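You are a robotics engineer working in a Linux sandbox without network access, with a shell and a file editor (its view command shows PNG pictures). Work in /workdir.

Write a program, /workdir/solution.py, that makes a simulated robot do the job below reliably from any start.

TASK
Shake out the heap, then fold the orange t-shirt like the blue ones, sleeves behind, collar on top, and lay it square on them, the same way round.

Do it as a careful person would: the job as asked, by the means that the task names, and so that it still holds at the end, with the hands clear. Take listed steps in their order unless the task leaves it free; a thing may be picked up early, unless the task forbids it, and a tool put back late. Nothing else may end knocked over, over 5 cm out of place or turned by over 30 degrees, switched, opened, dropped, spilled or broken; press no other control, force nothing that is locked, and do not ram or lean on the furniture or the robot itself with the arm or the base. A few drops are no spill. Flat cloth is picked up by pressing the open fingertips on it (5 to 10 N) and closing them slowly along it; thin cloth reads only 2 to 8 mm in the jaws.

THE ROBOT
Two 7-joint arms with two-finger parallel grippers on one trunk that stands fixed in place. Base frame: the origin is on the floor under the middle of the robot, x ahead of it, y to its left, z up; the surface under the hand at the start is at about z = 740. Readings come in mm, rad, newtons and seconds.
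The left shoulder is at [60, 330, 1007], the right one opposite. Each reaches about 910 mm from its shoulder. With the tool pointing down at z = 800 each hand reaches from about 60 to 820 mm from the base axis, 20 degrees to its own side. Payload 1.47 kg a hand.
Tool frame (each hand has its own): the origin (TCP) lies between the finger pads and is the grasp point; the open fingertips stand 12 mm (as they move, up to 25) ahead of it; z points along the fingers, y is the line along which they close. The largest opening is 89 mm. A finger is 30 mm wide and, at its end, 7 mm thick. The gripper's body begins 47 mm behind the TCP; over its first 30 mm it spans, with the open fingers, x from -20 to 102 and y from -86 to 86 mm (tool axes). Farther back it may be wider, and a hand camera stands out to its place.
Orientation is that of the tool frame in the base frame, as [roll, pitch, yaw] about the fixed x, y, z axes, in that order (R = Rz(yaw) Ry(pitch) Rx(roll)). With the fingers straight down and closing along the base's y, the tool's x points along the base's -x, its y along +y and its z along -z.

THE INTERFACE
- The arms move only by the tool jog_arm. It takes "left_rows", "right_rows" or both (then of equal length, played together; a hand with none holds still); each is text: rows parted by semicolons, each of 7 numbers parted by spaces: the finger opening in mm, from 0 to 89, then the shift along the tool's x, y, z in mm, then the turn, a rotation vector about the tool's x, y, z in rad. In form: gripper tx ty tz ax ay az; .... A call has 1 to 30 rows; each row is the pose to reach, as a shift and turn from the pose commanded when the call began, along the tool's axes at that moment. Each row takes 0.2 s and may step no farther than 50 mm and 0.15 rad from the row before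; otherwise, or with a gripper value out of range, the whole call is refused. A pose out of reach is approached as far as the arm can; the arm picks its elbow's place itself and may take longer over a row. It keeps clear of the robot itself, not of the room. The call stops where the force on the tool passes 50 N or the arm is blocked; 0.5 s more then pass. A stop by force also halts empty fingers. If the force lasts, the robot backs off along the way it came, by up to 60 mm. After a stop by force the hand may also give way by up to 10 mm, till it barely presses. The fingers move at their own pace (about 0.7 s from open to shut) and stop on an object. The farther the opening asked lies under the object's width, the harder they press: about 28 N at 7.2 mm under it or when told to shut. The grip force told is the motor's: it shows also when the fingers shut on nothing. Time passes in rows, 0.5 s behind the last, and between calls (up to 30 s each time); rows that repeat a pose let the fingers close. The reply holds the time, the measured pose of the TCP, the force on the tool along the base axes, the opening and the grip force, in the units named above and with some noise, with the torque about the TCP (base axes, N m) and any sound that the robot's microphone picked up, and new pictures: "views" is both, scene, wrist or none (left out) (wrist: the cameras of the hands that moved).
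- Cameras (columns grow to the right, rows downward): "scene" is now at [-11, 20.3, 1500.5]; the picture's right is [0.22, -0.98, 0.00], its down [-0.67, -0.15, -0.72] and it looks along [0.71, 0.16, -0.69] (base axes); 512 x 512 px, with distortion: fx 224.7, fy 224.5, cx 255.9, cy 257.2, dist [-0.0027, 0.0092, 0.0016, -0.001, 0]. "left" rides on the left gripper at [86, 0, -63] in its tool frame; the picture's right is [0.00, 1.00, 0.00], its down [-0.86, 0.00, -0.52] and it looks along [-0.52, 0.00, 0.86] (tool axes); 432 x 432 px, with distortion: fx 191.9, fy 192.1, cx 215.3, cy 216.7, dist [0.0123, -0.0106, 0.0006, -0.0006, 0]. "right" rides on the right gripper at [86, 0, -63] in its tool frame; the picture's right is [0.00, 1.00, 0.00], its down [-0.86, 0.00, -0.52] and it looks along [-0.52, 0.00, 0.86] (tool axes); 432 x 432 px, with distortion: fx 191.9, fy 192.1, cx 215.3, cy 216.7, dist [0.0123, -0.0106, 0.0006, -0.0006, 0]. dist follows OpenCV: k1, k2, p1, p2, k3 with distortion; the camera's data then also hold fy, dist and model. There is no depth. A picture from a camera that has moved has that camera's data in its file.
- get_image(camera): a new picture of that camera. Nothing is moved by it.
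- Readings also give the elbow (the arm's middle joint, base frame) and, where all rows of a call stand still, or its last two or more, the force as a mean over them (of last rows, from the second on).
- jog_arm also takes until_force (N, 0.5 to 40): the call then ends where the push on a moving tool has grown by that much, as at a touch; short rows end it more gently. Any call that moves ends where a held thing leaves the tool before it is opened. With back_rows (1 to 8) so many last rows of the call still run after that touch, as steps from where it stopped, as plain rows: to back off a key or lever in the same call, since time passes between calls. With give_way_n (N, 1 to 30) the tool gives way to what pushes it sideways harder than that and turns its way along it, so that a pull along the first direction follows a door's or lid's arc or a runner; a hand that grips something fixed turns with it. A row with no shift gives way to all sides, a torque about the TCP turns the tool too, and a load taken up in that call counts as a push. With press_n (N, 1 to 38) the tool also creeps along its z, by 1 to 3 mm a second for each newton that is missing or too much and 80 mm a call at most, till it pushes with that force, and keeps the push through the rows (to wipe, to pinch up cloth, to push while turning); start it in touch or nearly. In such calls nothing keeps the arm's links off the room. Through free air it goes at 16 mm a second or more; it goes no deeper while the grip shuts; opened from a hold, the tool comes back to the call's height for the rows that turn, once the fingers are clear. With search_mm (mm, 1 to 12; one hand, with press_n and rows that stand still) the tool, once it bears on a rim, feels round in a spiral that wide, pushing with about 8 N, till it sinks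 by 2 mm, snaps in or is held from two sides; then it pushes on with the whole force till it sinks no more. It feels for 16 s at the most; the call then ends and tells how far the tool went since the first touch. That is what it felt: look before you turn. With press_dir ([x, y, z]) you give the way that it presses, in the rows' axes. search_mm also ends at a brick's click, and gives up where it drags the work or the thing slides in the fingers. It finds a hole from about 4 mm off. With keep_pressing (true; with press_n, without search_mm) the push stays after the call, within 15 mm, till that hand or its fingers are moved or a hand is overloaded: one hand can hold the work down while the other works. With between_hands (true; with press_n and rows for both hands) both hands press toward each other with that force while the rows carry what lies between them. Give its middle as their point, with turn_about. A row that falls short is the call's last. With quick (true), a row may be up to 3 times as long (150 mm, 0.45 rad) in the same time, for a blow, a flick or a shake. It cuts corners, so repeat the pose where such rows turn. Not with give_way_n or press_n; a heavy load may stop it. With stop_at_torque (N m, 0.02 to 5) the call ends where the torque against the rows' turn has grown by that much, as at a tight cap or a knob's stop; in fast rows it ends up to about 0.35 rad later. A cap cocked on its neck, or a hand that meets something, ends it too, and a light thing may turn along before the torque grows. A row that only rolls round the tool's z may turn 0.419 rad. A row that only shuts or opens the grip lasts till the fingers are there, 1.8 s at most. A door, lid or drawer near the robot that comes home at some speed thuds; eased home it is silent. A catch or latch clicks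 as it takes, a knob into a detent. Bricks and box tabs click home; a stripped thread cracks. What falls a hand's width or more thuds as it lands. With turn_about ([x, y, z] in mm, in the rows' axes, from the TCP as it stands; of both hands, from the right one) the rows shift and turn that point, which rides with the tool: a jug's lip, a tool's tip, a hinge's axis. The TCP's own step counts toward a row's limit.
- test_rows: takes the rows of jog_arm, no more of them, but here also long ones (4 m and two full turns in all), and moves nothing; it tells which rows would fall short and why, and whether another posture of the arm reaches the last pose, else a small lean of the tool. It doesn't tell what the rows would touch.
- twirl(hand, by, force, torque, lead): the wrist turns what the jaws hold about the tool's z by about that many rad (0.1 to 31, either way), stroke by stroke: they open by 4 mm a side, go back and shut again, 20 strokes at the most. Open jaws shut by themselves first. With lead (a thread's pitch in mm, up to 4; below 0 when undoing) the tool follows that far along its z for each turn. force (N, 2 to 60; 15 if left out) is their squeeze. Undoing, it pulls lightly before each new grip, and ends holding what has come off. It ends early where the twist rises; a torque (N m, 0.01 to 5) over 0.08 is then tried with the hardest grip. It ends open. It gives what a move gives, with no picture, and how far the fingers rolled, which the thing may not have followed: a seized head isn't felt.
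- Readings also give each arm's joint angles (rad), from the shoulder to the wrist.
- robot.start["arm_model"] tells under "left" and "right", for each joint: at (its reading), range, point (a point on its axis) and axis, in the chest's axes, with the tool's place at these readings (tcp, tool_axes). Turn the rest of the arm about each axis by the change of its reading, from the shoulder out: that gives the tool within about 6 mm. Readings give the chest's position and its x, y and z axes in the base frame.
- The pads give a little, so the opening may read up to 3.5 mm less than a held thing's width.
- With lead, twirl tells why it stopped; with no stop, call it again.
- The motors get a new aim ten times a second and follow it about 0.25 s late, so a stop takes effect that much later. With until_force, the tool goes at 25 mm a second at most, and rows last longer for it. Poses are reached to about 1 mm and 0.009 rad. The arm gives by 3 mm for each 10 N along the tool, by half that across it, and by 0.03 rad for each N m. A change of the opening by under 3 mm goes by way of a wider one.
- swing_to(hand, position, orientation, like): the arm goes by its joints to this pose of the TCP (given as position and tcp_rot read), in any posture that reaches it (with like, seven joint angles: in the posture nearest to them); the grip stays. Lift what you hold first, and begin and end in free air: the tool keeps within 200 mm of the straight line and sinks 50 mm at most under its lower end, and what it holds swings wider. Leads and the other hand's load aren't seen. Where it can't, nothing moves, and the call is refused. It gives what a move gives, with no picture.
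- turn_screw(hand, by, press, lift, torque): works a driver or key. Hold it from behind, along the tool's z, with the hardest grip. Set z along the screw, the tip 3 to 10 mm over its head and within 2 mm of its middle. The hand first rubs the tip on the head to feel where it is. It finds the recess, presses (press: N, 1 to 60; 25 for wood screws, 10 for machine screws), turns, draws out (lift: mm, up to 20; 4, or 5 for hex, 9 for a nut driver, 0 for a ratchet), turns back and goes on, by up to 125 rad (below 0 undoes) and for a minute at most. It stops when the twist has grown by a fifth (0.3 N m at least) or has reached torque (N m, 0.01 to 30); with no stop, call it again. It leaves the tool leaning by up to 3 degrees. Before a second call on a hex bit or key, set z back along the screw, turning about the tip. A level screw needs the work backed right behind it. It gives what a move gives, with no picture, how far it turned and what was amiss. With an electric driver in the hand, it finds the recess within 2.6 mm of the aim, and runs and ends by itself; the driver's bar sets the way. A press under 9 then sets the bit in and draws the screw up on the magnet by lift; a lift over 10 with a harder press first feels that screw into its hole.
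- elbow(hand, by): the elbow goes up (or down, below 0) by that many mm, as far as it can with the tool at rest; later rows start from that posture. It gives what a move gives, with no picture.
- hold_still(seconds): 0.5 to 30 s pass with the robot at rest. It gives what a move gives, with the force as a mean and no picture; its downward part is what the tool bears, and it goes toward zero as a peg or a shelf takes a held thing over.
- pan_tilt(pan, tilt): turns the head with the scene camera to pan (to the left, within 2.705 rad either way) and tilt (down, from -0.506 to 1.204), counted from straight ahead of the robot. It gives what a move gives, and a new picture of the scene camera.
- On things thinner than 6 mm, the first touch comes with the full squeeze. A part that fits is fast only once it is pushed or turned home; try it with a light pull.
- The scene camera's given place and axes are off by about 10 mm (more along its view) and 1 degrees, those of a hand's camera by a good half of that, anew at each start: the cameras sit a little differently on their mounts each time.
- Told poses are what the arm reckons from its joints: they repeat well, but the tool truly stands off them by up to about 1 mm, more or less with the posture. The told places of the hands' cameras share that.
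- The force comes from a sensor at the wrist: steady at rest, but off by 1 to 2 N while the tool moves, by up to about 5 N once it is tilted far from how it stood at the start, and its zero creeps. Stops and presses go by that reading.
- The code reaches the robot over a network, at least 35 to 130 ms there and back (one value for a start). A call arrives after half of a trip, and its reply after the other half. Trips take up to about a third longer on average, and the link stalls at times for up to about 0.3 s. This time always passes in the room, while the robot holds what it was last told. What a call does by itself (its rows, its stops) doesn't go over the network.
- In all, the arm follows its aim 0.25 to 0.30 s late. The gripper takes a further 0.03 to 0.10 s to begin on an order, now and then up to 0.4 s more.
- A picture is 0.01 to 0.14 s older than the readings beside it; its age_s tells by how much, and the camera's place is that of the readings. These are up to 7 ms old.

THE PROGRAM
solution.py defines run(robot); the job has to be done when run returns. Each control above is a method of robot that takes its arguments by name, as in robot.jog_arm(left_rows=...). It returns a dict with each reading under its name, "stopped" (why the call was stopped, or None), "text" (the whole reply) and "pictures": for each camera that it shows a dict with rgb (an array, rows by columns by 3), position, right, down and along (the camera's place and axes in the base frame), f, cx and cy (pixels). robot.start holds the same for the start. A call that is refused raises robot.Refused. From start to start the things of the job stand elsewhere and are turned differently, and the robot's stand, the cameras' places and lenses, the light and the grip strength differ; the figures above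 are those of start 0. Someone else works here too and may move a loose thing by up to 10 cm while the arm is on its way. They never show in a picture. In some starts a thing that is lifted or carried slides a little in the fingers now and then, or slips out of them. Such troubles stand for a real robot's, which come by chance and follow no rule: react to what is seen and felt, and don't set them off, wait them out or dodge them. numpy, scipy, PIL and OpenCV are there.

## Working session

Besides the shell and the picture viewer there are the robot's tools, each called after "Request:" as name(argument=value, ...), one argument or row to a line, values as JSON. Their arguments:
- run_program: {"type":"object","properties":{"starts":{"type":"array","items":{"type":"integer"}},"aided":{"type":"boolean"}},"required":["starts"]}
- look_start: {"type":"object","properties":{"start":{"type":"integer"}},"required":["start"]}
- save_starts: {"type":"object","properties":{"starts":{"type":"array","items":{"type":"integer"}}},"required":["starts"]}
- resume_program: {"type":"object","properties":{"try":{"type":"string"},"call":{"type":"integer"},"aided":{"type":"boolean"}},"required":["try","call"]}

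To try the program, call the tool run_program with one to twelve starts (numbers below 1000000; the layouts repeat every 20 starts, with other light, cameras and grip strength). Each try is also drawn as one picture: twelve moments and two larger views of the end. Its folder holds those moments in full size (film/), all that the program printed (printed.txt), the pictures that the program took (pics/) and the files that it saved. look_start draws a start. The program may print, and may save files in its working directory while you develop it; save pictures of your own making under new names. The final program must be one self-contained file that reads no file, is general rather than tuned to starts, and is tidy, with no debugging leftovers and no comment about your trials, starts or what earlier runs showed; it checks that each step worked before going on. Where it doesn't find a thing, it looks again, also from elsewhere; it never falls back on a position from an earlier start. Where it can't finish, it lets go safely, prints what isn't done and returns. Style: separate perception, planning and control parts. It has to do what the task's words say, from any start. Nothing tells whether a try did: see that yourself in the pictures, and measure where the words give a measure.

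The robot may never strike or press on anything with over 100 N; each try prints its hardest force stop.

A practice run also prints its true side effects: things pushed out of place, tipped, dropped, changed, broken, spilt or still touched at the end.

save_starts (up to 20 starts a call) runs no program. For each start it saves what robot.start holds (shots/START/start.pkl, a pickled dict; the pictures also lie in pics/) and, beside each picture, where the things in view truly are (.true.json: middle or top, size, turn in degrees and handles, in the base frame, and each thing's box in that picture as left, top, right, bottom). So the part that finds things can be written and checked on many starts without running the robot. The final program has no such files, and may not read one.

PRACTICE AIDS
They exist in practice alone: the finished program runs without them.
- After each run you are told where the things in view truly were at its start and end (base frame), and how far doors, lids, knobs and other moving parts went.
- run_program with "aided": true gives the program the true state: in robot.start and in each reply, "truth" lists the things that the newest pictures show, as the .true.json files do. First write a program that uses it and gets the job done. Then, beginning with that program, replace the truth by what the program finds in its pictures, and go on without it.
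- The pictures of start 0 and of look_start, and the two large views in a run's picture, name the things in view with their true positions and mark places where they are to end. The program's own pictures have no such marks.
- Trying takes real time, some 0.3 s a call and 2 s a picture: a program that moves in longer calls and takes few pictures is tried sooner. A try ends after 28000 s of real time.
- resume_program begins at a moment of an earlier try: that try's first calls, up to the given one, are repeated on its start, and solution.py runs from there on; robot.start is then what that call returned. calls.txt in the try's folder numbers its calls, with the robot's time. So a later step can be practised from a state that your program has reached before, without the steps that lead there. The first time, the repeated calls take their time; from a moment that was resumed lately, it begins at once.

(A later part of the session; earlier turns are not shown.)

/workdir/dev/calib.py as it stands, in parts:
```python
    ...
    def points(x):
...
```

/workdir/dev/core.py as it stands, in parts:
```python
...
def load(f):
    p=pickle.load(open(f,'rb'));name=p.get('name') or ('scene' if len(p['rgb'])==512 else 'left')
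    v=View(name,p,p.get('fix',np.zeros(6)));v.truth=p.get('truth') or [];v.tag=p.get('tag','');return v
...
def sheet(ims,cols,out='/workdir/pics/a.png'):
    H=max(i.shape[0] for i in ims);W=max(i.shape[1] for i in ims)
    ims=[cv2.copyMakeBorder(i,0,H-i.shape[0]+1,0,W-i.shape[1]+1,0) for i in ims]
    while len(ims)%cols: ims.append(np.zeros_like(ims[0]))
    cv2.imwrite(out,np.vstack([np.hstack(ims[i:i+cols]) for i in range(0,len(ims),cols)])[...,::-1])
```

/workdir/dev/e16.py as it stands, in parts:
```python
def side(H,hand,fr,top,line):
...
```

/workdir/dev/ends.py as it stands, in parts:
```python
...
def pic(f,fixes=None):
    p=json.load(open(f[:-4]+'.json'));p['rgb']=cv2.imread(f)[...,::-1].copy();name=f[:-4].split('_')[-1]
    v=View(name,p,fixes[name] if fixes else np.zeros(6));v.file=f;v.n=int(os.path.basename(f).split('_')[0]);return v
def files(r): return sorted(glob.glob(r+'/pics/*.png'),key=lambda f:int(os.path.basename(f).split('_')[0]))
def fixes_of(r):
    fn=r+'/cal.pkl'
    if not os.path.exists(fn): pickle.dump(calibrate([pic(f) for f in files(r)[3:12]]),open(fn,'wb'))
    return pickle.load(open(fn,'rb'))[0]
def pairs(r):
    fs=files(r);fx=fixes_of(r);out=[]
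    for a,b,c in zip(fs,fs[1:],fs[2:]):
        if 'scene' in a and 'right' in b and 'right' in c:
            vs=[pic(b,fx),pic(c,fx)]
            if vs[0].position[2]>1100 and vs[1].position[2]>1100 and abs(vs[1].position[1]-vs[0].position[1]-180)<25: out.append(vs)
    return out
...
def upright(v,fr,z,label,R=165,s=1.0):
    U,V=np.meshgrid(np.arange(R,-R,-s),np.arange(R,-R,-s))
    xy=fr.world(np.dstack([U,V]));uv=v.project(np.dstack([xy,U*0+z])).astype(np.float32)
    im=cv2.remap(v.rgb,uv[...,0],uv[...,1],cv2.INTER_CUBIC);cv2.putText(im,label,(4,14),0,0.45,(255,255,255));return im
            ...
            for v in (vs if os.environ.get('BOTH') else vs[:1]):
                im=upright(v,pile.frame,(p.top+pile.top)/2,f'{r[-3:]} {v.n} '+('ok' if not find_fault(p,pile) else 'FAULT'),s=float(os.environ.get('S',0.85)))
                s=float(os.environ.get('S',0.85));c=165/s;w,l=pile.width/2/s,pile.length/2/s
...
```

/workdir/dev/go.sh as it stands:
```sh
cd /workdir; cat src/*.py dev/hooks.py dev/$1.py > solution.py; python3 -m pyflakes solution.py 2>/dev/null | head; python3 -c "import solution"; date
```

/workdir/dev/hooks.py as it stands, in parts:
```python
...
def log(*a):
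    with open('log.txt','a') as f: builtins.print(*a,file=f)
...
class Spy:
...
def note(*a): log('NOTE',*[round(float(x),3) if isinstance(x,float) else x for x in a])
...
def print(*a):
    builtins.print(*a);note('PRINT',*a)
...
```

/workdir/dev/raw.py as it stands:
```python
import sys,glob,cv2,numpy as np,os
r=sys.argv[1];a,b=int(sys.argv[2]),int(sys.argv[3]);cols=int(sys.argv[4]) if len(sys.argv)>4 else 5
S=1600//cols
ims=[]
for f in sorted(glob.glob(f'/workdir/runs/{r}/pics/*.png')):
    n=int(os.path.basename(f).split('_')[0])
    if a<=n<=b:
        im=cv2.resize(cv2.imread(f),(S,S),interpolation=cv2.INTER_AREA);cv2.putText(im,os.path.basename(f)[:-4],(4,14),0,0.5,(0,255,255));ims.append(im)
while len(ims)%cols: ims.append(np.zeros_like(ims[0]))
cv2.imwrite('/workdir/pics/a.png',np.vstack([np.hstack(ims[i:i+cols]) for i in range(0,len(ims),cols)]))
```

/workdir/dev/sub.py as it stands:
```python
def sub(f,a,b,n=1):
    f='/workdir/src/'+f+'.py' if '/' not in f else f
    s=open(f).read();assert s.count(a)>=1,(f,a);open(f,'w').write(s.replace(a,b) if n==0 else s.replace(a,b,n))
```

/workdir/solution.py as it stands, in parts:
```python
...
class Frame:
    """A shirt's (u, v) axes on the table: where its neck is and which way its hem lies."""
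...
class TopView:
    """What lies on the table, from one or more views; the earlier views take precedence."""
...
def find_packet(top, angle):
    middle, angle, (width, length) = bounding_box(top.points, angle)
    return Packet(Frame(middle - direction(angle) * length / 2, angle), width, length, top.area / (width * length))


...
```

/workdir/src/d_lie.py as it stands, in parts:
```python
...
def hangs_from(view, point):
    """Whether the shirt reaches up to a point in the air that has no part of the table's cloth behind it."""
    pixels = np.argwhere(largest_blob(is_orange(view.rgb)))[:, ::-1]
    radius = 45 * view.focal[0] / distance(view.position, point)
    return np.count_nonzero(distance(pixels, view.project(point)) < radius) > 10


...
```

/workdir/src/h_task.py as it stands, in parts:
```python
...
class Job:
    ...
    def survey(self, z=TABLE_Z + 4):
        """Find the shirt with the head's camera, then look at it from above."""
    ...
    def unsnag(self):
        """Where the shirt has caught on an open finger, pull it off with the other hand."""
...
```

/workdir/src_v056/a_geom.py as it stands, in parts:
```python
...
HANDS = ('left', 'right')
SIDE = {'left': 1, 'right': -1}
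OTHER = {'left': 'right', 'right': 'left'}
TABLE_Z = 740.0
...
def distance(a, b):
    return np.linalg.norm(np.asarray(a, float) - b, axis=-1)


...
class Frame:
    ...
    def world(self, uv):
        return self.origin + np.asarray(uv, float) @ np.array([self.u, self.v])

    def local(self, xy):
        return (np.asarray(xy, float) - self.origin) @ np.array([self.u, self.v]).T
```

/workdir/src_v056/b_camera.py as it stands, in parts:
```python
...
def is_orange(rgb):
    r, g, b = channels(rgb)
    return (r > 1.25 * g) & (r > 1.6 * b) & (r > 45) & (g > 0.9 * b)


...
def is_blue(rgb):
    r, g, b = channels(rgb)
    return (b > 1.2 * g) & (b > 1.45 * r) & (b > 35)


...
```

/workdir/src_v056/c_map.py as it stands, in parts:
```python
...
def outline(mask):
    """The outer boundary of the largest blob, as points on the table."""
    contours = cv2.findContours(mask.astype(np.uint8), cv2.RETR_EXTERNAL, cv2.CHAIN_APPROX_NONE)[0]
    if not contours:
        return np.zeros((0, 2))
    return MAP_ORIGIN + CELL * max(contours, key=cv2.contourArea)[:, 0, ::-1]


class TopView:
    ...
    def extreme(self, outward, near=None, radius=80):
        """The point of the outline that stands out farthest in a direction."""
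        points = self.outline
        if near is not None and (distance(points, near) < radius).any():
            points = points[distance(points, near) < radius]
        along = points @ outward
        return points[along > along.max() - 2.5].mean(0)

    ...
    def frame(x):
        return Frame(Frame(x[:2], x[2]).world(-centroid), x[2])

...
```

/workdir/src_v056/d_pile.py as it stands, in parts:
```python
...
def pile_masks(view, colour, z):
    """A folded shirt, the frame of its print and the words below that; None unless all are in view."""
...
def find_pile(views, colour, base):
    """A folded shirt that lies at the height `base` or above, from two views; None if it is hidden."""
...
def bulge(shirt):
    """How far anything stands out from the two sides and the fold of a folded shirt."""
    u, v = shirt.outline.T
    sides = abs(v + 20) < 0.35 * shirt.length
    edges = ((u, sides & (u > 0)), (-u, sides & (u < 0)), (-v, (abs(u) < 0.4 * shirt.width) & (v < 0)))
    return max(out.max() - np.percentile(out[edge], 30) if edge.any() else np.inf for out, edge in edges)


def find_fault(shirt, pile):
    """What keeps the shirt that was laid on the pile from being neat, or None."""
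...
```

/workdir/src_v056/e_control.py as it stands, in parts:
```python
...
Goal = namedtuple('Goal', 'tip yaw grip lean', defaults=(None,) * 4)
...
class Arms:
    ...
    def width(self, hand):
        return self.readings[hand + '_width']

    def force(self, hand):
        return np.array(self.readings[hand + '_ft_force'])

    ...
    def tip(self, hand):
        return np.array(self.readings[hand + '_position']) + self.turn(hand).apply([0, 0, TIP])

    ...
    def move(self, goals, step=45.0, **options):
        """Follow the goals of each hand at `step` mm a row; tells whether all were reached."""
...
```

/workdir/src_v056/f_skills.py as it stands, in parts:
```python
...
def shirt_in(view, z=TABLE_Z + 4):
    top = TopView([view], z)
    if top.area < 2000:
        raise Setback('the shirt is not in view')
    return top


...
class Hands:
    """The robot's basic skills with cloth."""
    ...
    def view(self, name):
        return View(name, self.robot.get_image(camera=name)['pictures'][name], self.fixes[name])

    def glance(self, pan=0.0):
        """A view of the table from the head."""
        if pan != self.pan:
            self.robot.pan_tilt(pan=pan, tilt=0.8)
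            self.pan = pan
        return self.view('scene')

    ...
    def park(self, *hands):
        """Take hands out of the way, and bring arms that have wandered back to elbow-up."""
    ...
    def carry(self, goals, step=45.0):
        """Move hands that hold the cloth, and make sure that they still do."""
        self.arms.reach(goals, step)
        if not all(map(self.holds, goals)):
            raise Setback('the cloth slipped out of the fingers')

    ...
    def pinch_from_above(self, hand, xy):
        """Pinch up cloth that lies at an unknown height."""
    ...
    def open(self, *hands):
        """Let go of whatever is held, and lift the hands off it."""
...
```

```bash
cd /workdir; cut -c1-260 runs/057_start311/log.txt | sed 's/ j\[[^]]*\]//g'; python3 dev/raw.py 057_start311 0 2000 5
```

```text
1 pic left run [[374.0, 351.0, 909.0], [386.0, 349.0, 868.0], [487.0, 170.0, 741.0], [472.0, 218.0, 741.0]] [598.0, 219.0, 743.0] 0.24
2 [16s sim 676.6] unsnag/run l:[400, 400, 1050] w39.7 F[0.1, -0.5, -0.6] r:[399, -400, 1050] w40.3 F[-0.1, -0.1, -0.2]
3 pic scene unsnag/run [[374.0, 351.0, 909.0], [386.0, 349.0, 868.0], [487.0, 170.0, 741.0], [472.0, 218.0, 741.0]] [598.0, 219.0, 743.0] 0.24
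4 [41s sim 680.2] unsnag/run l:[500, 349, 941] w79.7 F[-0.1, -0.6, 0.5]
5 pic scene unsnag/run [[435.0, 222.0, 838.0], [424.0, 199.0, 810.0], [476.0, -59.0, 755.0], [450.0, 83.0, 741.0]] [506.0, 0.0, 748.0] 0.24
6 [54s sim 682.3] pinch_from_above/unsnag/run r:[517, -32, 866] w50.6 F[0.2, 0.0, -0.6]
7 [90s sim 688.1] pinch_from_above/unsnag/run r:[519, -31, 748] w50.6 F[-0.4, -0.8, 2.4] stopped in row 21 (right hand): the force on the tool changed by as much as was asked; the commanded pose now lies on the row's line,
8 [124s sim 691.4] pinch_from_above/unsnag/run r:[519, -29, 748] w9.0 F[-1.7, 0.2, 7.4]
9 [145s sim 693.8] unsnag/run l:[499, 290, 940] w79.7 F[-0.2, -0.7, -0.2] r:[500, -92, 939] w8.3 F[0.1, -0.8, -0.5]
10 [197s sim 699.3] unsnag/run l:[501, 386, 940] w81.9 F[0.5, -13.9, -0.9] r:[499, -187, 941] w9.0 F[-0.3, 12.9, -0.1] stopped in row 21 (left hand): the force on the tool changed by a
NOTE the shirt had caught on a finger
11 pic scene run [[475.0, 226.0, 941.0], [480.0, 162.0, 911.0], [445.0, -203.0, 963.0], [481.0, 25.0, 741.0]] [497.0, -154.0, 881.0] 0.23
12 pic left run [[475.0, 226.0, 941.0], [480.0, 162.0, 911.0], [445.0, -203.0, 963.0], [481.0, 25.0, 741.0]] [496.0, -154.0, 881.0] 0.23
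13 [226s sim 701.9] open/put_down/run l:[500, 383, 940] w43.5 F[0.7, -19.1, -0.6]
14 [238s sim 703.0] park/put_down/run l:[401, 391, 1047] w45.1 F[6.1, -29.6, -7.0]
  off left [-1.4  8.8  3.3] [ -1.5  11.  -12. ]
15 [250s sim 704.0] park/put_down/run l:[401, 391, 1048] w45.1 F[6.5, -29.7, -6.9] r:[497, -175, 943] w9.9 F[-6.4, 28.8, 5.5]
  off left [-0.8  9.   2.3] [ 0.4  5.  -9. ]
16 [276s sim 706.8] put_down/run r:[556, 88, 831] w8.3 F[0.3, -0.5, -0.1]
  off right [-5.7 11.5  9.5] [-22.5 -12.2  18. ]
17 [285s sim 707.9] put_down/run l:[399, 404, 1051] w40.0 F[-0.2, -0.6, -0.5] r:[555, 89, 831] w8.3 F[0.0, -0.5, -0.6]
  off right [-5.5 11.5  9.4] [-22.5 -14.2  18. ]
18 [295s sim 709.7] open/put_down/run r:[555, 88, 900] w40.3 F[-0.4, -0.4, -0.2]
19 [303s sim 711.5] park/unsnag/run l:[398, 413, 1054] w40.0 F[-0.4, -0.3, -0.4] r:[400, -401, 1050] w40.3 F[0.2, -0.5, -0.5]
  off left [  1.8 -13.2  -4.2] [17.6  0.   3. ]
20 [308s sim 712.6] park/unsnag/run l:[398, 414, 1054] w40.0 F[0.0, -0.7, -0.6] r:[401, -400, 1050] w40.3 F[0.2, 0.0, 0.1]
  off left [  2.3 -13.8  -4. ] [17.6  0.   1. ]
21 pic scene unsnag/run [[408.0, 352.0, 982.0], [392.0, 331.0, 919.0], [485.0, 92.0, 745.0], [384.0, 164.0, 742.0]] [538.0, 173.0, 768.0] 0.27
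22 [331s sim 716.1] unsnag/run l:[499, 349, 940] w80.0 F[-0.4, -0.6, -0.2]
23 pic scene unsnag/run [[467.0, 201.0, 845.0], [452.0, 178.0, 818.0], [540.0, -71.0, 764.0], [427.0, 45.0, 741.0]] [485.0, 23.0, 751.0] 0.28
24 [351s sim 718.8] pinch_from_above/unsnag/run r:[525, -36, 865] w50.6 F[-0.1, 0.0, -0.2]
25 [390s sim 724.6] pinch_from_above/unsnag/run r:[526, -35, 747] w50.6 F[0.1, -0.3, 2.8] stopped in row 21 (right hand): the force on the tool changed by as much as was asked; the commanded pose now lies on the row's line
26 [421s sim 727.9] pinch_from_above/unsnag/run r:[526, -33, 747] w9.0 F[-0.5, 0.1, 7.2]
27 [442s sim 730.3] unsnag/run l:[499, 291, 939] w80.0 F[0.0, -0.8, -0.4] r:[499, -93, 939] w8.3 F[0.1, 0.2, -0.3]
28 [484s sim 736.1] unsnag/run l:[500, 391, 938] w82.6 F[0.2, -14.2, -0.7] r:[498, -191, 940] w7.7 F[-0.6, 13.2, 0.1] stopped in row 22 (left hand): the force on the tool changed by as
NOTE the shirt had caught on a finger
29 pic scene run [[511.0, 278.0, 809.0], [500.0, 187.0, 862.0], [499.0, -206.0, 929.0], [437.0, 30.0, 741.0]] [471.0, -129.0, 829.0] 0.26
30 pic left run [[511.0, 277.0, 809.0], [501.0, 186.0, 862.0], [499.0, -206.0, 929.0], [437.0, 30.0, 741.0]] [472.0, -129.0, 829.0] 0.26
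31 [504s sim 738.6] open/put_down/run l:[500, 387, 939] w42.9 F[0.2, -19.7, -0.7]
32 [513s sim 739.7] park/put_down/run l:[401, 393, 1047] w44.2 F[4.9, -26.0, -6.5]
  off left [-1.1  6.9  3.2] [-1.6 10.  -2. ]
33 [519s sim 740.8] park/put_down/run l:[401, 393, 1048] w44.2 F[5.2, -27.2, -5.9] r:[497, -182, 942] w8.3 F[-5.2, 25.8, 4.3]
  off left [-0.8  6.7  2.2] [ 0.6 10.  -4. ]
34 [536s sim 743.5] put_down/run r:[555, 88, 831] w4.5 F[-0.1, -0.4, -0.3]
  off right [-5.3 11.6  9.5] [-22.5 -12.2  14. ]
35 [541s sim 744.6] put_down/run l:[399, 405, 1051] w39.7 F[0.1, -0.4, -0.6] r:[556, 88, 831] w4.5 F[-0.1, -0.2, -0.2]
  off right [-5.5 11.6  9. ] [-22.5 -12.2  14. ]
36 [551s sim 746.5] open/put_down/run r:[555, 88, 899] w40.3 F[0.5, -0.2, -1.0]
37 [559s sim 748.3] park/run l:[398, 412, 1053] w39.7 F[0.0, -0.7, -0.5] r:[400, -399, 1051] w40.3 F[-0.3, 0.1, -0.6]
  off left [  2.  -11.5  -3.4] [13.6 -0.  -4. ]
38 [564s sim 749.4] park/run l:[398, 412, 1053] w39.7 F[-0.1, -0.5, -0.5] r:[400, -399, 1051] w40.3 F[0.1, -0.2, -0.1]
  off left [  2.1 -11.6  -3.4] [13.6  0.   3. ]
39 pic scene run [[398.0, 422.0, 896.0], [417.0, 351.0, 882.0], [544.0, 93.0, 771.0], [379.0, 136.0, 741.0]] [514.0, 108.0, 750.0] 0.33
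```

View /workdir/pics/a.png

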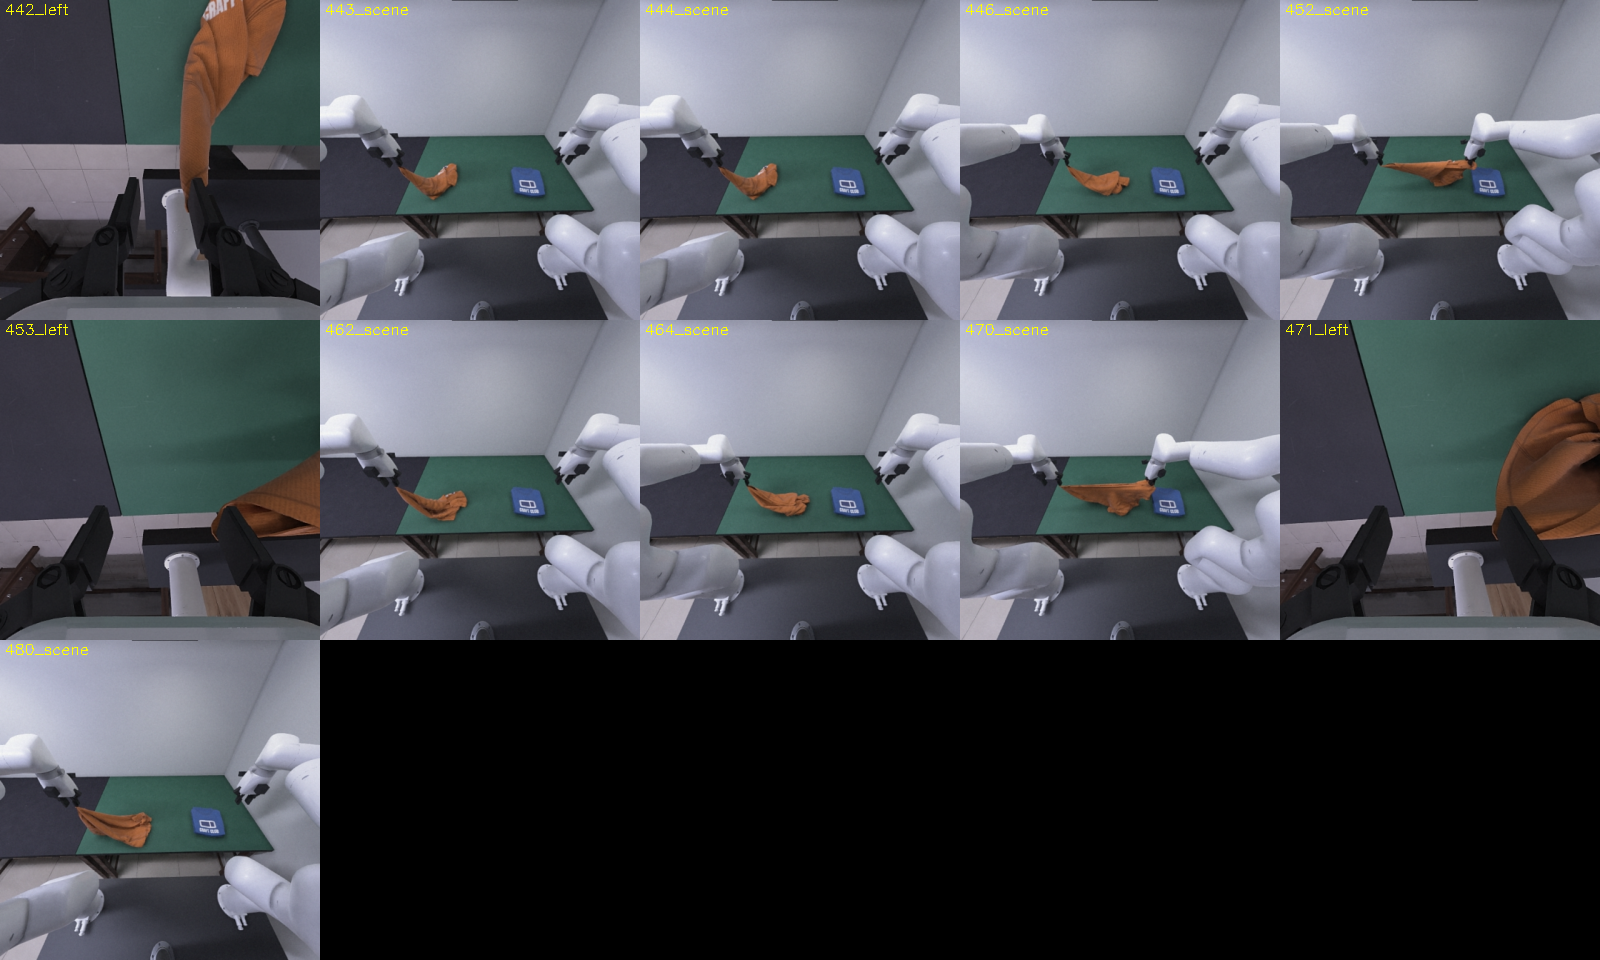

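```bash
cd /workdir; cat > dev/snag.py <<'E'
def run(robot):
    global dev_hands
    def dev_hands(robot,cached):
        spy=Spy(robot);hands=Hands(spy);spy.hands=hands
        hands.fixes,hands.table=pickle.load(open('/workdir/runs/056_start311/cal.pkl','rb'));return hands
    self=Job(robot);hand='left'
    self.arms.move({hand: [Goal((500, 350, 940), grip=80)]}, step=80)
    top = shirt_in(self.hands.glance())
    end = top.extreme(np.array([0, -SIDE[hand]]))
    self.hands.pinch_from_above(OTHER[hand], top.points[distance(top.points, end) < 80].mean(0))
    self.arms.move({'right':[Goal((500,-100,900))]})
    y=300
    for yaw,z,lean in ((0.2,1000,0),(np.pi/2,900,0),(np.pi/2,1000,-0.9),(1.5*np.pi,900,0)):
        self.arms.move({hand:[Goal((500,y,z),yaw,80,(0,lean))]},step=80)
        ok=self.arms.move({hand:[Goal((500,620,z),yaw,80,(0,lean))]},step=6,until_force=38)
        note('pulled',yaw,lean,ok,self.arms.force(hand),self.arms.width('right'))
        self.hands.view(hand)
        if np.linalg.norm(self.arms.force(hand))<5: break
        y=self.arms.tip(hand)[1]-70
        self.arms.move({hand:[Goal((500,y,z),yaw,80,(0,lean))]})
    self.hands.glance()
E
sh dev/go.sh snag; python3 - <<'E'
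import cv2,numpy as np
ims=[cv2.resize(cv2.imread(f)[y:y+130,x:x+130],(520,520),interpolation=cv2.INTER_CUBIC) for f,x,y in (('runs/057_start311/pics/453_left.png',260,220),('runs/057_start311/pics/471_left.png',260,220),('runs/056_start311/pics/448_left.png',190,200))]
cv2.imwrite('pics/a.png',(255*(np.hstack(ims)/255.)**0.55).astype(np.uint8))
E
```

```text
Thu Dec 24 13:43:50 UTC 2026
```

Request:
resume_program(
  try="056_start311",
  call=390,
  aided=true,
)

```text
start 311: the program ran to its end; ended at 710 s after 12 calls; force stops 0; side effects: tee is still touched; picture: runs/058_start311/film.png
truly, at the start (base frame, mm): orange club t-shirt middle [505.0, 71.0, 777.0], its own corners (two of the hem, then the upper outer ends) [[517.0, 3.0, 742.0], [487.0, 47.0, 742.0], [495.0, 181.0, 741.0], [568.0, 57.0, 745.0]], the middle of its top edge [512.0, 107.0, 797.0], 16% lying open; folded club t-shirt middle [499.0, -374.0, 771.0], turned -114.0 degrees; folded club t-shirt middle [505.0, -372.0, 750.0], turned -115.0 degrees
truly, at the end (base frame, mm): orange club t-shirt middle [509.0, -72.0, 804.0], its own corners (two of the hem, then the upper outer ends) [[456.0, 84.0, 772.0], [442.0, 12.0, 742.0], [452.0, -141.0, 881.0], [482.0, -170.0, 798.0]], the middle of its top edge [557.0, -95.0, 861.0], 19% lying open; folded club t-shirt middle [503.0, -335.0, 771.0], turned -97.0 degrees; folded club t-shirt middle [509.0, -342.0, 750.0], turned -99.0 degrees
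```

View /workdir/pics/a.png

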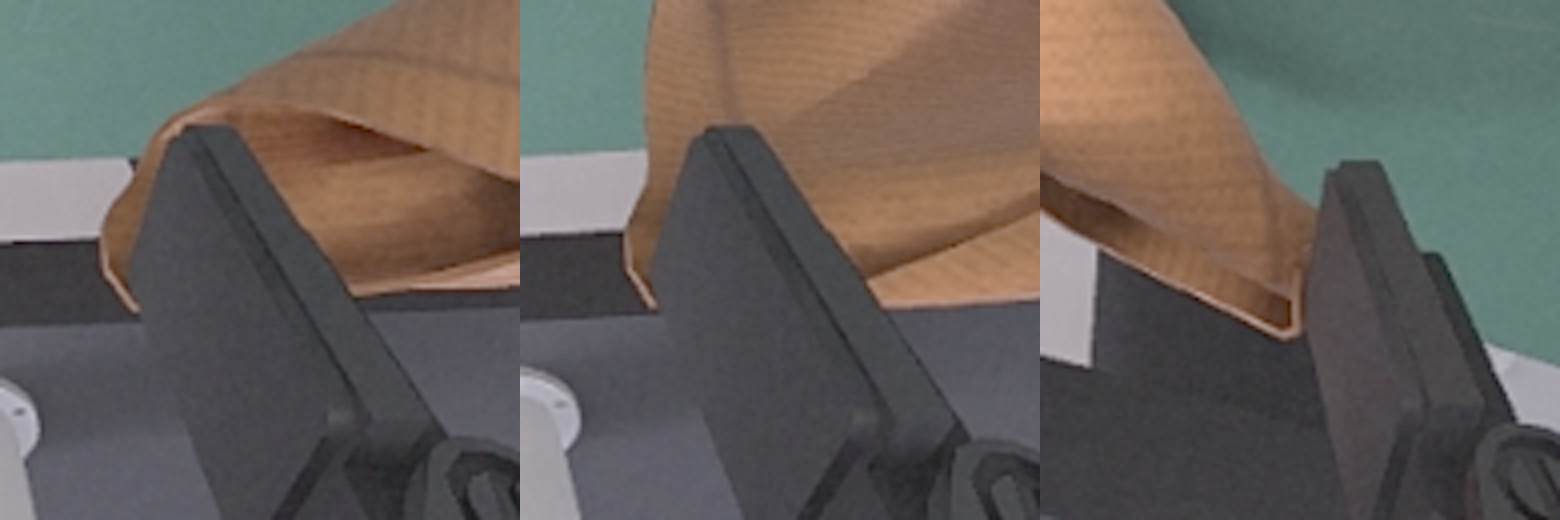

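```bash
cd /workdir; cut -c1-200 runs/058_start311/log.txt | sed 's/ j\[[^]]*\]//g'
```

```text
1 [12s sim 677.0] run l:[500, 351, 942] w79.7 F[0.0, -0.5, 0.0]
2 [19s sim 678.1] run l:[500, 351, 942] w79.7 F[-0.1, -0.9, -0.3] r:[399, -400, 1050] w40.3 F[0.0, -0.2, -0.4]
3 pic scene run [[416.0, 337.0, 836.0], [406.0, 346.0, 796.0], [487.0, 172.0, 742.0], [472.0, 218.0, 741.0]] [598.0, 219.0, 743.0] 0.24
4 [32s sim 680.8] pinch_from_above/run r:[547, 200, 865] w50.6 F[-0.4, -0.4, -0.7]
5 [60s sim 686.6] pinch_from_above/run r:[548, 200, 749] w50.6 F[0.3, -0.6, 1.7] stopped in row 21 (right hand): the force on the tool changed by as much as was a
6 [88s sim 690.0] pinch_from_above/run r:[548, 202, 750] w7.0 F[-0.9, 0.2, 6.9]
7 [107s sim 692.4] run r:[500, -102, 897] w7.0 F[-0.2, -0.1, -0.3]
8 [127s sim 694.8] run l:[499, 299, 1001] w79.7 F[-0.3, -3.9, -1.8]
9 [194s sim 703.4] run l:[500, 477, 1001] w79.7 F[-0.3, -0.5, -0.5]
10 [226s sim 709.8] run l:[500, 619, 1000] w79.7 F[-0.5, -0.6, 0.0]
NOTE pulled 0.2 0 True [-0.5 -0.6  0. ] 6.7
11 pic left run [[456.0, 84.0, 772.0], [442.0, 12.0, 742.0], [452.0, -141.0, 881.0], [482.0, -170.0, 798.0]] [557.0, -95.0, 861.0] 0.19
12 pic scene run [[456.0, 84.0, 772.0], [442.0, 12.0, 742.0], [452.0, -141.0, 881.0], [482.0, -170.0, 798.0]] [557.0, -95.0, 861.0] 0.19
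```

```bash
cd /workdir; cp src_v056/h_task.py src/h_task.py; cd dev; cat > ed58.py <<'E'
from sub import sub
sub('d_lie', '''Whether the shirt reaches up to a point in the air that has no part of the table's cloth behind it.''',
 '''Whether the shirt reaches up to a point in the air, which the camera sees against a bare background.''')
sub('h_task', '''    def spread(self):''', '''    def unsnag(self):
        """Where the shirt has caught on an open finger, hold it with the other hand and pull from side after side."""
        def goal(aside, up, yaw=np.pi):
            return Goal((500, self.lane + SIDE[hand] * aside, TABLE_Z + up), SIDE[hand] * yaw, 80)

        self.hands.park(*HANDS)
        scene = self.hands.glance()
        hand = next((hand for hand in HANDS if hangs_from(scene, self.arms.tip(hand))), None)
        if hand is None:
            return
        print('The shirt has caught on a finger.')
        self.arms.move({hand: [goal(0, 600), goal(0, 350), goal(250, 200)]}, step=80)
        top = shirt_in(self.hands.glance())
        end = top.extreme(np.array([0, -SIDE[hand]]))
        self.hands.pinch_from_above(OTHER[hand], top.points[distance(top.points, end) < 80].mean(0))
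        self.hands.carry({OTHER[hand]: [Goal(goal(-200, 160).tip)]})
        for yaw in np.linspace(0.2, 4.7, 4):
            self.arms.move({hand: [goal(120, 260, yaw)]}, step=80)
            if self.arms.move({hand: [goal(520, 260, yaw)]}, step=6, until_force=35):
                break
        self.hands.open(*HANDS)

    def spread(self):''')
sub('h_task', '''        for _ in range(6):
            top = self.survey()''', '''        for _ in range(6):
            self.unsnag()
            top = self.survey()''')
E
PYTHONPATH=. python3 ed58.py
cat > cores.py <<'E'
from ends import *
def show(tag,p,pile):
    b=pile.frame.local(p.frame.world(p.outline));u,v=b.T
    w=[np.median(u[(abs(v-c)<20)&(u>0)])-np.median(u[(abs(v-c)<20)&(u<0)]) for c in (-80,-20,40,75)]
    q=p._replace(outline=b-p.frame.local(p.frame.origin)-pile.frame.local(p.frame.origin))
    print(tag,'widths',np.round(w),'w %3.0f'%p.width,'bulge own %2.0f pile %2.0f'%(bulge(p),bulge(q)),'fold %3.0f collar %3.0f'%(np.median(v[(abs(u)<80)&(v<0)])+pile.length/2,np.median(v[(abs(u)<80)&(v>0)])-pile.length/2),'fill %.3f'%(cv2.contourArea(p.outline.astype(np.float32))/p.width/p.length),find_fault(p,pile));return w
W=[]
for r in sorted(glob.glob('/workdir/runs/056_*')):
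    pile=None;fresh=False
    for vs in pairs(r):
        o=sum(is_orange(v.rgb[100:330,100:330]).sum() for v in vs);b=sum(is_blue(v.rgb[100:330,100:330]).sum() for v in vs)
        if b>o:
            q=find_pile(vs,is_blue,740)
            if q: pile=q;fresh=True
        elif fresh:
            p=find_pile(vs,is_orange,pile.top);fresh=p is None
            if p: W.append(show(f'{r[-3:]} {vs[0].n}',p,pile))
    if r[-1] in '05': show('   blue',pile,pile)
for r in sorted(glob.glob('/workdir/runs/055_*')):
    last=[]
    for l in open(r+'/log.txt'):
        m=re.match(r'(\d+) pic (\w+)',l)
        if m: last.append(f'{r}/{int(m[1]):03d}_{m[2]}.pkl')
        if l.startswith('NOTE find_pile'): pics=last[-2:]
        if l.startswith('NOTE find_packet'): pile=find_pile([load(f) for f in pics],is_blue,740)
        if l.startswith('NOTE find_fault'): W.append(show(r[-3:]+' aid',find_pile([load(f) for f in last[-2:]],is_orange,pile.top),pile))
print(np.median(W,0),np.std(W,0))
E
python3 cores.py
```

```text
300 215 widths [202. 198. 193. 190.] w 206 bulge own 11 pile  8 fold   4 collar  -1 fill 0.877 does not show its collar in the middle
300 398 widths [204. 190. 197. 187.] w 209 bulge own 14 pile 10 fold  -5 collar -17 fill 0.873 None
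   blue widths [194. 206. 210. 209.] w 216 bulge own 10 pile 10 fold   4 collar  -4 fill 0.901 does not show its collar in the middle
301 190 widths [191. 185. 186. 187.] w 196 bulge own  7 pile  6 fold  -3 collar  -8 fill 0.924 is not of the size of the blue ones
301 362 widths [198. 186. 183. 180.] w 204 bulge own 11 pile 10 fold   0 collar  -8 fill 0.866 None
302 179 widths [197. 202. 199. 178.] w 205 bulge own 11 pile 21 fold  -0 collar -10 fill 0.881 is not square on the pile
302 494 widths [192. 204. 202. 175.] w 210 bulge own 14 pile 14 fold  -2 collar -14 fill 0.846 is not a rectangle
302 651 widths [204. 220. 229. 204.] w 232 bulge own 16 pile 16 fold  -9 collar -17 fill 0.876 has something sticking out
302 822 widths [206. 207. 198. 195.] w 212 bulge own  8 pile  8 fold   4 collar  -1 fill 0.891 None
303 171 widths [206. 214. 209. 197.] w 218 bulge own  9 pile  9 fold   4 collar   2 fill 0.865 None
304 185 widths [200. 196. 202. 202.] w 208 bulge own  7 pile  6 fold  -6 collar  -8 fill 0.890 None
305 282 widths [219. 225. 231. 227.] w 234 bulge own  8 pile  8 fold   0 collar  -4 fill 0.890 does not show its collar in the middle
305 469 widths [202. 195. 195. 191.] w 207 bulge own  9 pile  8 fold  -4 collar -15 fill 0.912 None
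   blue widths [193. 207. 211. 210.] w 216 bulge own 11 pile 11 fold   4 collar  -4 fill 0.901 does not show its collar in the middle
306 512 widths [206. 197. 198. 185.] w 214 bulge own 14 pile 13 fold  -2 collar -14 fill 0.855 is not a rectangle
306 826 widths [189. 184. 191. 188.] w 199 bulge own 13 pile 11 fold -10 collar -16 fill 0.892 None
307 237 widths [198. 192. 179. 182.] w 204 bulge own 10 pile  7 fold  -5 collar -10 fill 0.877 None
308 176 widths [211. 214. 222. 202.] w 226 bulge own 11 pile 17 fold  -7 collar  -6 fill 0.880 None
309 271 widths [206. 193. 188. 191.] w 210 bulge own 10 pile 15 fold   4 collar  -8 fill 0.889 None
310 307 widths [193. 189. 194. 188.] w 200 bulge own  5 pile  7 fold  -2 collar -12 fill 0.907 does not show its collar in the middle
310 567 widths [201. 192. 187. 183.] w 205 bulge own 12 pile 12 fold   1 collar  -4 fill 0.876 None
   blue widths [193. 206. 209. 209.] w 215 bulge own 10 pile 10 fold   4 collar  -4 fill 0.899 does not show its collar in the middle
311 188 widths [193. 191. 182. 179.] w 199 bulge own 13 pile 13 fold   6 collar  -3 fill 0.863 does not show its collar in the middle
223 aid widths [205. 197. 195. 191.] w 209 bulge own  8 pile  9 fold   2 collar  -7 fill 0.884 None
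224 aid widths [203. 196. 187. 190.] w 212 bulge own 10 pile 12 fold   5 collar  -9 fill 0.873 does not show its collar in the middle
225 aid widths [197. 193. 222. 194.] w 225 bulge own 15 pile 18 fold   4 collar -10 fill 0.831 is not a rectangle
226 aid widths [197. 200. 206. 202.] w 210 bulge own  6 pile  9 fold   7 collar  -0 fill 0.887 None
229 aid widths [209. 202. 200. 200.] w 213 bulge own 10 pile 10 fold  12 collar   1 fill 0.870 None
231 aid widths [199. 191. 182. 184.] w 201 bulge own  9 pile 12 fold   8 collar   1 fill 0.874 None
232 aid widths [206. 200. 213. 209.] w 217 bulge own 10 pile  9 fold  -3 collar  -2 fill 0.879 None
235 aid widths [201. 188. 186. 182.] w 205 bulge own 10 pile 10 fold   3 collar  -3 fill 0.867 None
237 aid widths [201. 196. 189. 186.] w 205 bulge own 12 pile 12 fold   6 collar  -0 fill 0.866 None
240 aid widths [221. 225. 227. 211.] w 233 bulge own 10 pile 12 fold  -1 collar  -5 fill 0.884 does not show its collar in the middle
240 aid widths [193. 186. 190. 183.] w 197 bulge own 10 pile 13 fold   9 collar  -3 fill 0.873 None
[201.3 195.6 195.1 190. ] [ 7.2 11.  14.4 11.1]
```

```bash
cd /workdir; grep -n "^CREASE" src_v0*/g_plan.py; for r in runs/0{30,34,36,40,45,47,50,51,52,53,54,55}_*; do grep -h "^CREASE" $r/solution.py | cut -c1-14 | sed "s|^|${r:5:3} |"; done | uniq; cd dev; cat > packs.py <<'E'
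from ends import *
ims=[]
for r in sorted(glob.glob('/workdir/runs/056_*')):
    pile=None;fresh=False;fx=fixes_of(r);fs=files(r)
    for vs in pairs(r):
        o=sum(is_orange(v.rgb[100:330,100:330]).sum() for v in vs);b=sum(is_blue(v.rgb[100:330,100:330]).sum() for v in vs)
        if b>o:
            q=find_pile(vs,is_blue,740)
            if q: pile=q;fresh=True;nxt=fs[fs.index(vs[1].file)+1]
        elif fresh:
            p=find_pile(vs,is_orange,pile.top);fresh=p is None
            if p:
                v=pic(nxt,fx);t=TopView([v],752);k=find_packet(t,0)
                def ws(b): u,v=b.T;return np.round([np.median(u[(abs(v-c)<20)&(u>0)])-np.median(u[(abs(v-c)<20)&(u<0)]) for c in (-80,-20,40,75)])
                fr=Frame(k.frame.world((0,k.length/2)),k.frame.angle+np.pi)
                print(r[-3:],vs[0].n,'table',ws(fr.local(t.outline)),'%3.0f %3.0f %.2f'%k[1:],' pile',ws(p.outline),'%3.0f'%p.width,find_fault(p,pile))
                ims.append(upright(v,fr,752,f'{r[-3:]} {v.n}',s=1.05))
sheet(ims,5)
E
python3 packs.py
```

```text
src_v030/g_plan.py:7:CREASE = 94                     # the sides are turned over about this line
src_v034/g_plan.py:7:CREASE = 94                     # the sides are turned over about this line
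src_v036/g_plan.py:7:CREASE = 114                    # the turned-over sides end this far from the middle line
src_v045/g_plan.py:7:CREASE = 108                    # the turned-over sides end this far from the middle line
src_v050/g_plan.py:7:CREASE = 106                    # the turned-over sides end this far from the middle line
src_v053/g_plan.py:7:CREASE = 106                    # the turned-over sides end this far from the middle line
src_v056/g_plan.py:7:CREASE = 109                    # the turned-over sides end this far from the middle line
030 CREASE = 94   
034 CREASE = 94   
036 CREASE = 114  
040 CREASE = 114  
045 CREASE = 108  
047 CREASE = 108  
050 CREASE = 106  
051 CREASE = 106  
052 CREASE = 106  
053 CREASE = 106  
054 CREASE = 106  
055 CREASE = 109  
300 215 table [211. 219. 218. 216.] 223 256 0.92  pile [202. 198. 192. 190.] 206 does not show its collar in the middle
300 398 table [213. 215. 217. 214.] 220 260 0.91  pile [206. 191. 196. 190.] 209 None
301 190 table [202. 206. 208. 208.] 211 257 0.95  pile [192. 185. 185. 188.] 196 is not of the size of the blue ones
301 362 table [205. 207. 210. 210.] 214 253 0.93  pile [199. 186. 183. 180.] 204 None
302 179 table [204. 208. 210. 209.] 216 256 0.92  pile [198. 199. 200. 190.] 205 is not square on the pile
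302 494 table [205. 211. 211. 211.] 215 259 0.92  pile [194. 200. 204. 189.] 210 is not a rectangle
302 651 table [213. 223. 231. 226.] 234 259 0.91  pile [203. 218. 230. 218.] 232 has something sticking out
302 822 table [219. 220. 222. 220.] 225 254 0.95  pile [205. 207. 198. 194.] 212 None
303 171 table [209. 214. 213. 213.] 218 257 0.92  pile [205. 215. 206. 194.] 218 None
304 185 table [212. 217. 216. 219.] 223 254 0.93  pile [201. 195. 201. 203.] 208 None
305 282 table [230. 219. 220. 220.] 234 256 0.91  pile [219. 225. 231. 227.] 234 does not show its collar in the middle
305 469 table [215. 216. 218. 216.] 221 260 0.94  pile [203. 196. 194. 192.] 207 None
306 512 table [218. 222. 222. 224.] 226 264 0.92  pile [208. 198. 200. 195.] 214 is not a rectangle
306 826 table [200. 209. 206. 209.] 214 263 0.91  pile [190. 184. 191. 190.] 199 None
307 237 table [210. 220. 226. 226.] 230 258 0.91  pile [198. 192. 180. 182.] 204 None
308 176 table [220. 227. 230. 231.] 235 253 0.93  pile [211. 214. 222. 215.] 226 None
309 271 table [214. 215. 217. 214.] 220 256 0.94  pile [205. 194. 187. 191.] 210 None
310 307 table [210. 210. 212. 212.] 214 256 0.95  pile [194. 188. 194. 189.] 200 does not show its collar in the middle
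310 567 table [212. 214. 212. 216.] 218 259 0.94  pile [201. 193. 187. 184.] 205 None
311 188 table [200. 208. 206. 202.] 211 254 0.92  pile [193. 191. 182. 179.] 199 does not show its collar in the middleTraceback (most recent call last):
  File "/workdir/dev/packs.py", line 9, in <module>
    if q: pile=q;fresh=True;nxt=fs[fs.index(vs[1].file)+1]
                                ~~^^^^^^^^^^^^^^^^^^^^^^^^
IndexError: list index out of range
```

View /workdir/pics/a.png

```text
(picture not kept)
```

```bash
cd /workdir/dev; cat > vert.py <<'E'
from ends import *
def sides(vs,colour,z,fr):
    out={}
    for v in vs:
        b=fr.local(outline(pile_masks(v,colour,z)[0]));u,w=b.T;s=np.sign(fr.local(v.position[:2])[0])
        for t in (1,-1): out[t,t==s]=np.array([np.median(t*u[(abs(w-c)<20)&(t*u>0)]) for c in (-80,-20,40,75)])
    return out[1,True]+out[-1,True],out[1,False]+out[-1,False]
A=[]
for r in sorted(glob.glob('/workdir/runs/056_*')):
    pile=None;fresh=False
    for vs in pairs(r):
        o=sum(is_orange(v.rgb[100:330,100:330]).sum() for v in vs);b=sum(is_blue(v.rgb[100:330,100:330]).sum() for v in vs)
        if b>o:
            q=find_pile(vs,is_blue,740)
            if q: pile=q;fresh=True;bv=vs
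        elif fresh:
            p=find_pile(vs,is_orange,pile.top);fresh=p is None
            if p:
                a=sides(vs,is_orange,(p.top+pile.top)/2-2,p.frame);b=sides(bv,is_blue,(740+pile.top)/2-2,pile.frame)
                print(r[-3:],vs[0].n,'near',a[0].round(),'far',a[1].round(),'| blue near',b[0].round(),'top %.0f'%pile.top);A.append(a[0])
print(np.median(A,0))
E
python3 vert.py
```

```text
300 215 near [202. 198. 193. 190.] far [204. 205. 202. 199.] | blue near [194. 207. 210. 210.] top 775
300 398 near [208. 191. 196. 191.] far [206. 198. 199. 194.] | blue near [194. 206. 210. 209.] top 776
301 190 near [193. 185. 185. 188.] far [195. 190. 188. 189.] | blue near [196. 209. 212. 212.] top 774
301 362 near [199. 186. 183. 180.] far [203. 191. 188. 184.] | blue near [196. 209. 213. 211.] top 773
302 179 near [198. 200. 201. 190.] far [203. 203. 202. 192.] | blue near [193. 206. 209. 209.] top 778
302 494 near [194. 201. 206. 191.] far [197. 200. 204. 190.] | blue near [193. 205. 209. 208.] top 780
302 651 near [203. 219. 232. 219.] far [206. 223. 235. 223.] | blue near [192. 206. 209. 208.] top 780
302 822 near [205. 208. 198. 195.] far [209. 208. 202. 195.] | blue near [193. 206. 209. 208.] top 780
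303 171 near [206. 216. 208. 194.] far [208. 215. 208. 197.] | blue near [194. 208. 211. 211.] top 772
304 185 near [201. 195. 201. 203.] far [202. 200. 208. 206.] | blue near [193. 205. 208. 208.] top 773
305 282 near [219. 225. 231. 227.] far [222. 229. 233. 231.] | blue near [194. 207. 210. 210.] top 775
305 469 near [203. 196. 194. 192.] far [203. 200. 197. 194.] | blue near [193. 207. 211. 210.] top 774
306 512 near [212. 199. 203. 197.] far [208. 201. 206. 196.] | blue near [192. 205. 208. 208.] top 774
306 826 near [192. 184. 193. 191.] far [190. 190. 193. 190.] | blue near [192. 205. 209. 208.] top 775
307 237 near [200. 192. 180. 184.] far [198. 197. 185. 185.] | blue near [195. 208. 211. 210.] top 776
308 176 near [213. 214. 226. 215.] far [211. 216. 222. 217.] | blue near [190. 204. 207. 206.] top 776
309 271 near [206. 195. 187. 191.] far [206. 200. 194. 196.] | blue near [192. 205. 209. 209.] top 777
310 307 near [196. 188. 194. 189.] far [194. 190. 195. 191.] | blue near [194. 207. 210. 210.] top 773
310 567 near [203. 193. 187. 184.] far [202. 198. 193. 187.] | blue near [193. 206. 209. 209.] top 776
311 188 near [193. 191. 182. 179.] far [196. 198. 195. 192.] | blue near [193. 207. 209. 208.] top 777
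[202.5 195.4 195.2 191.4]
```

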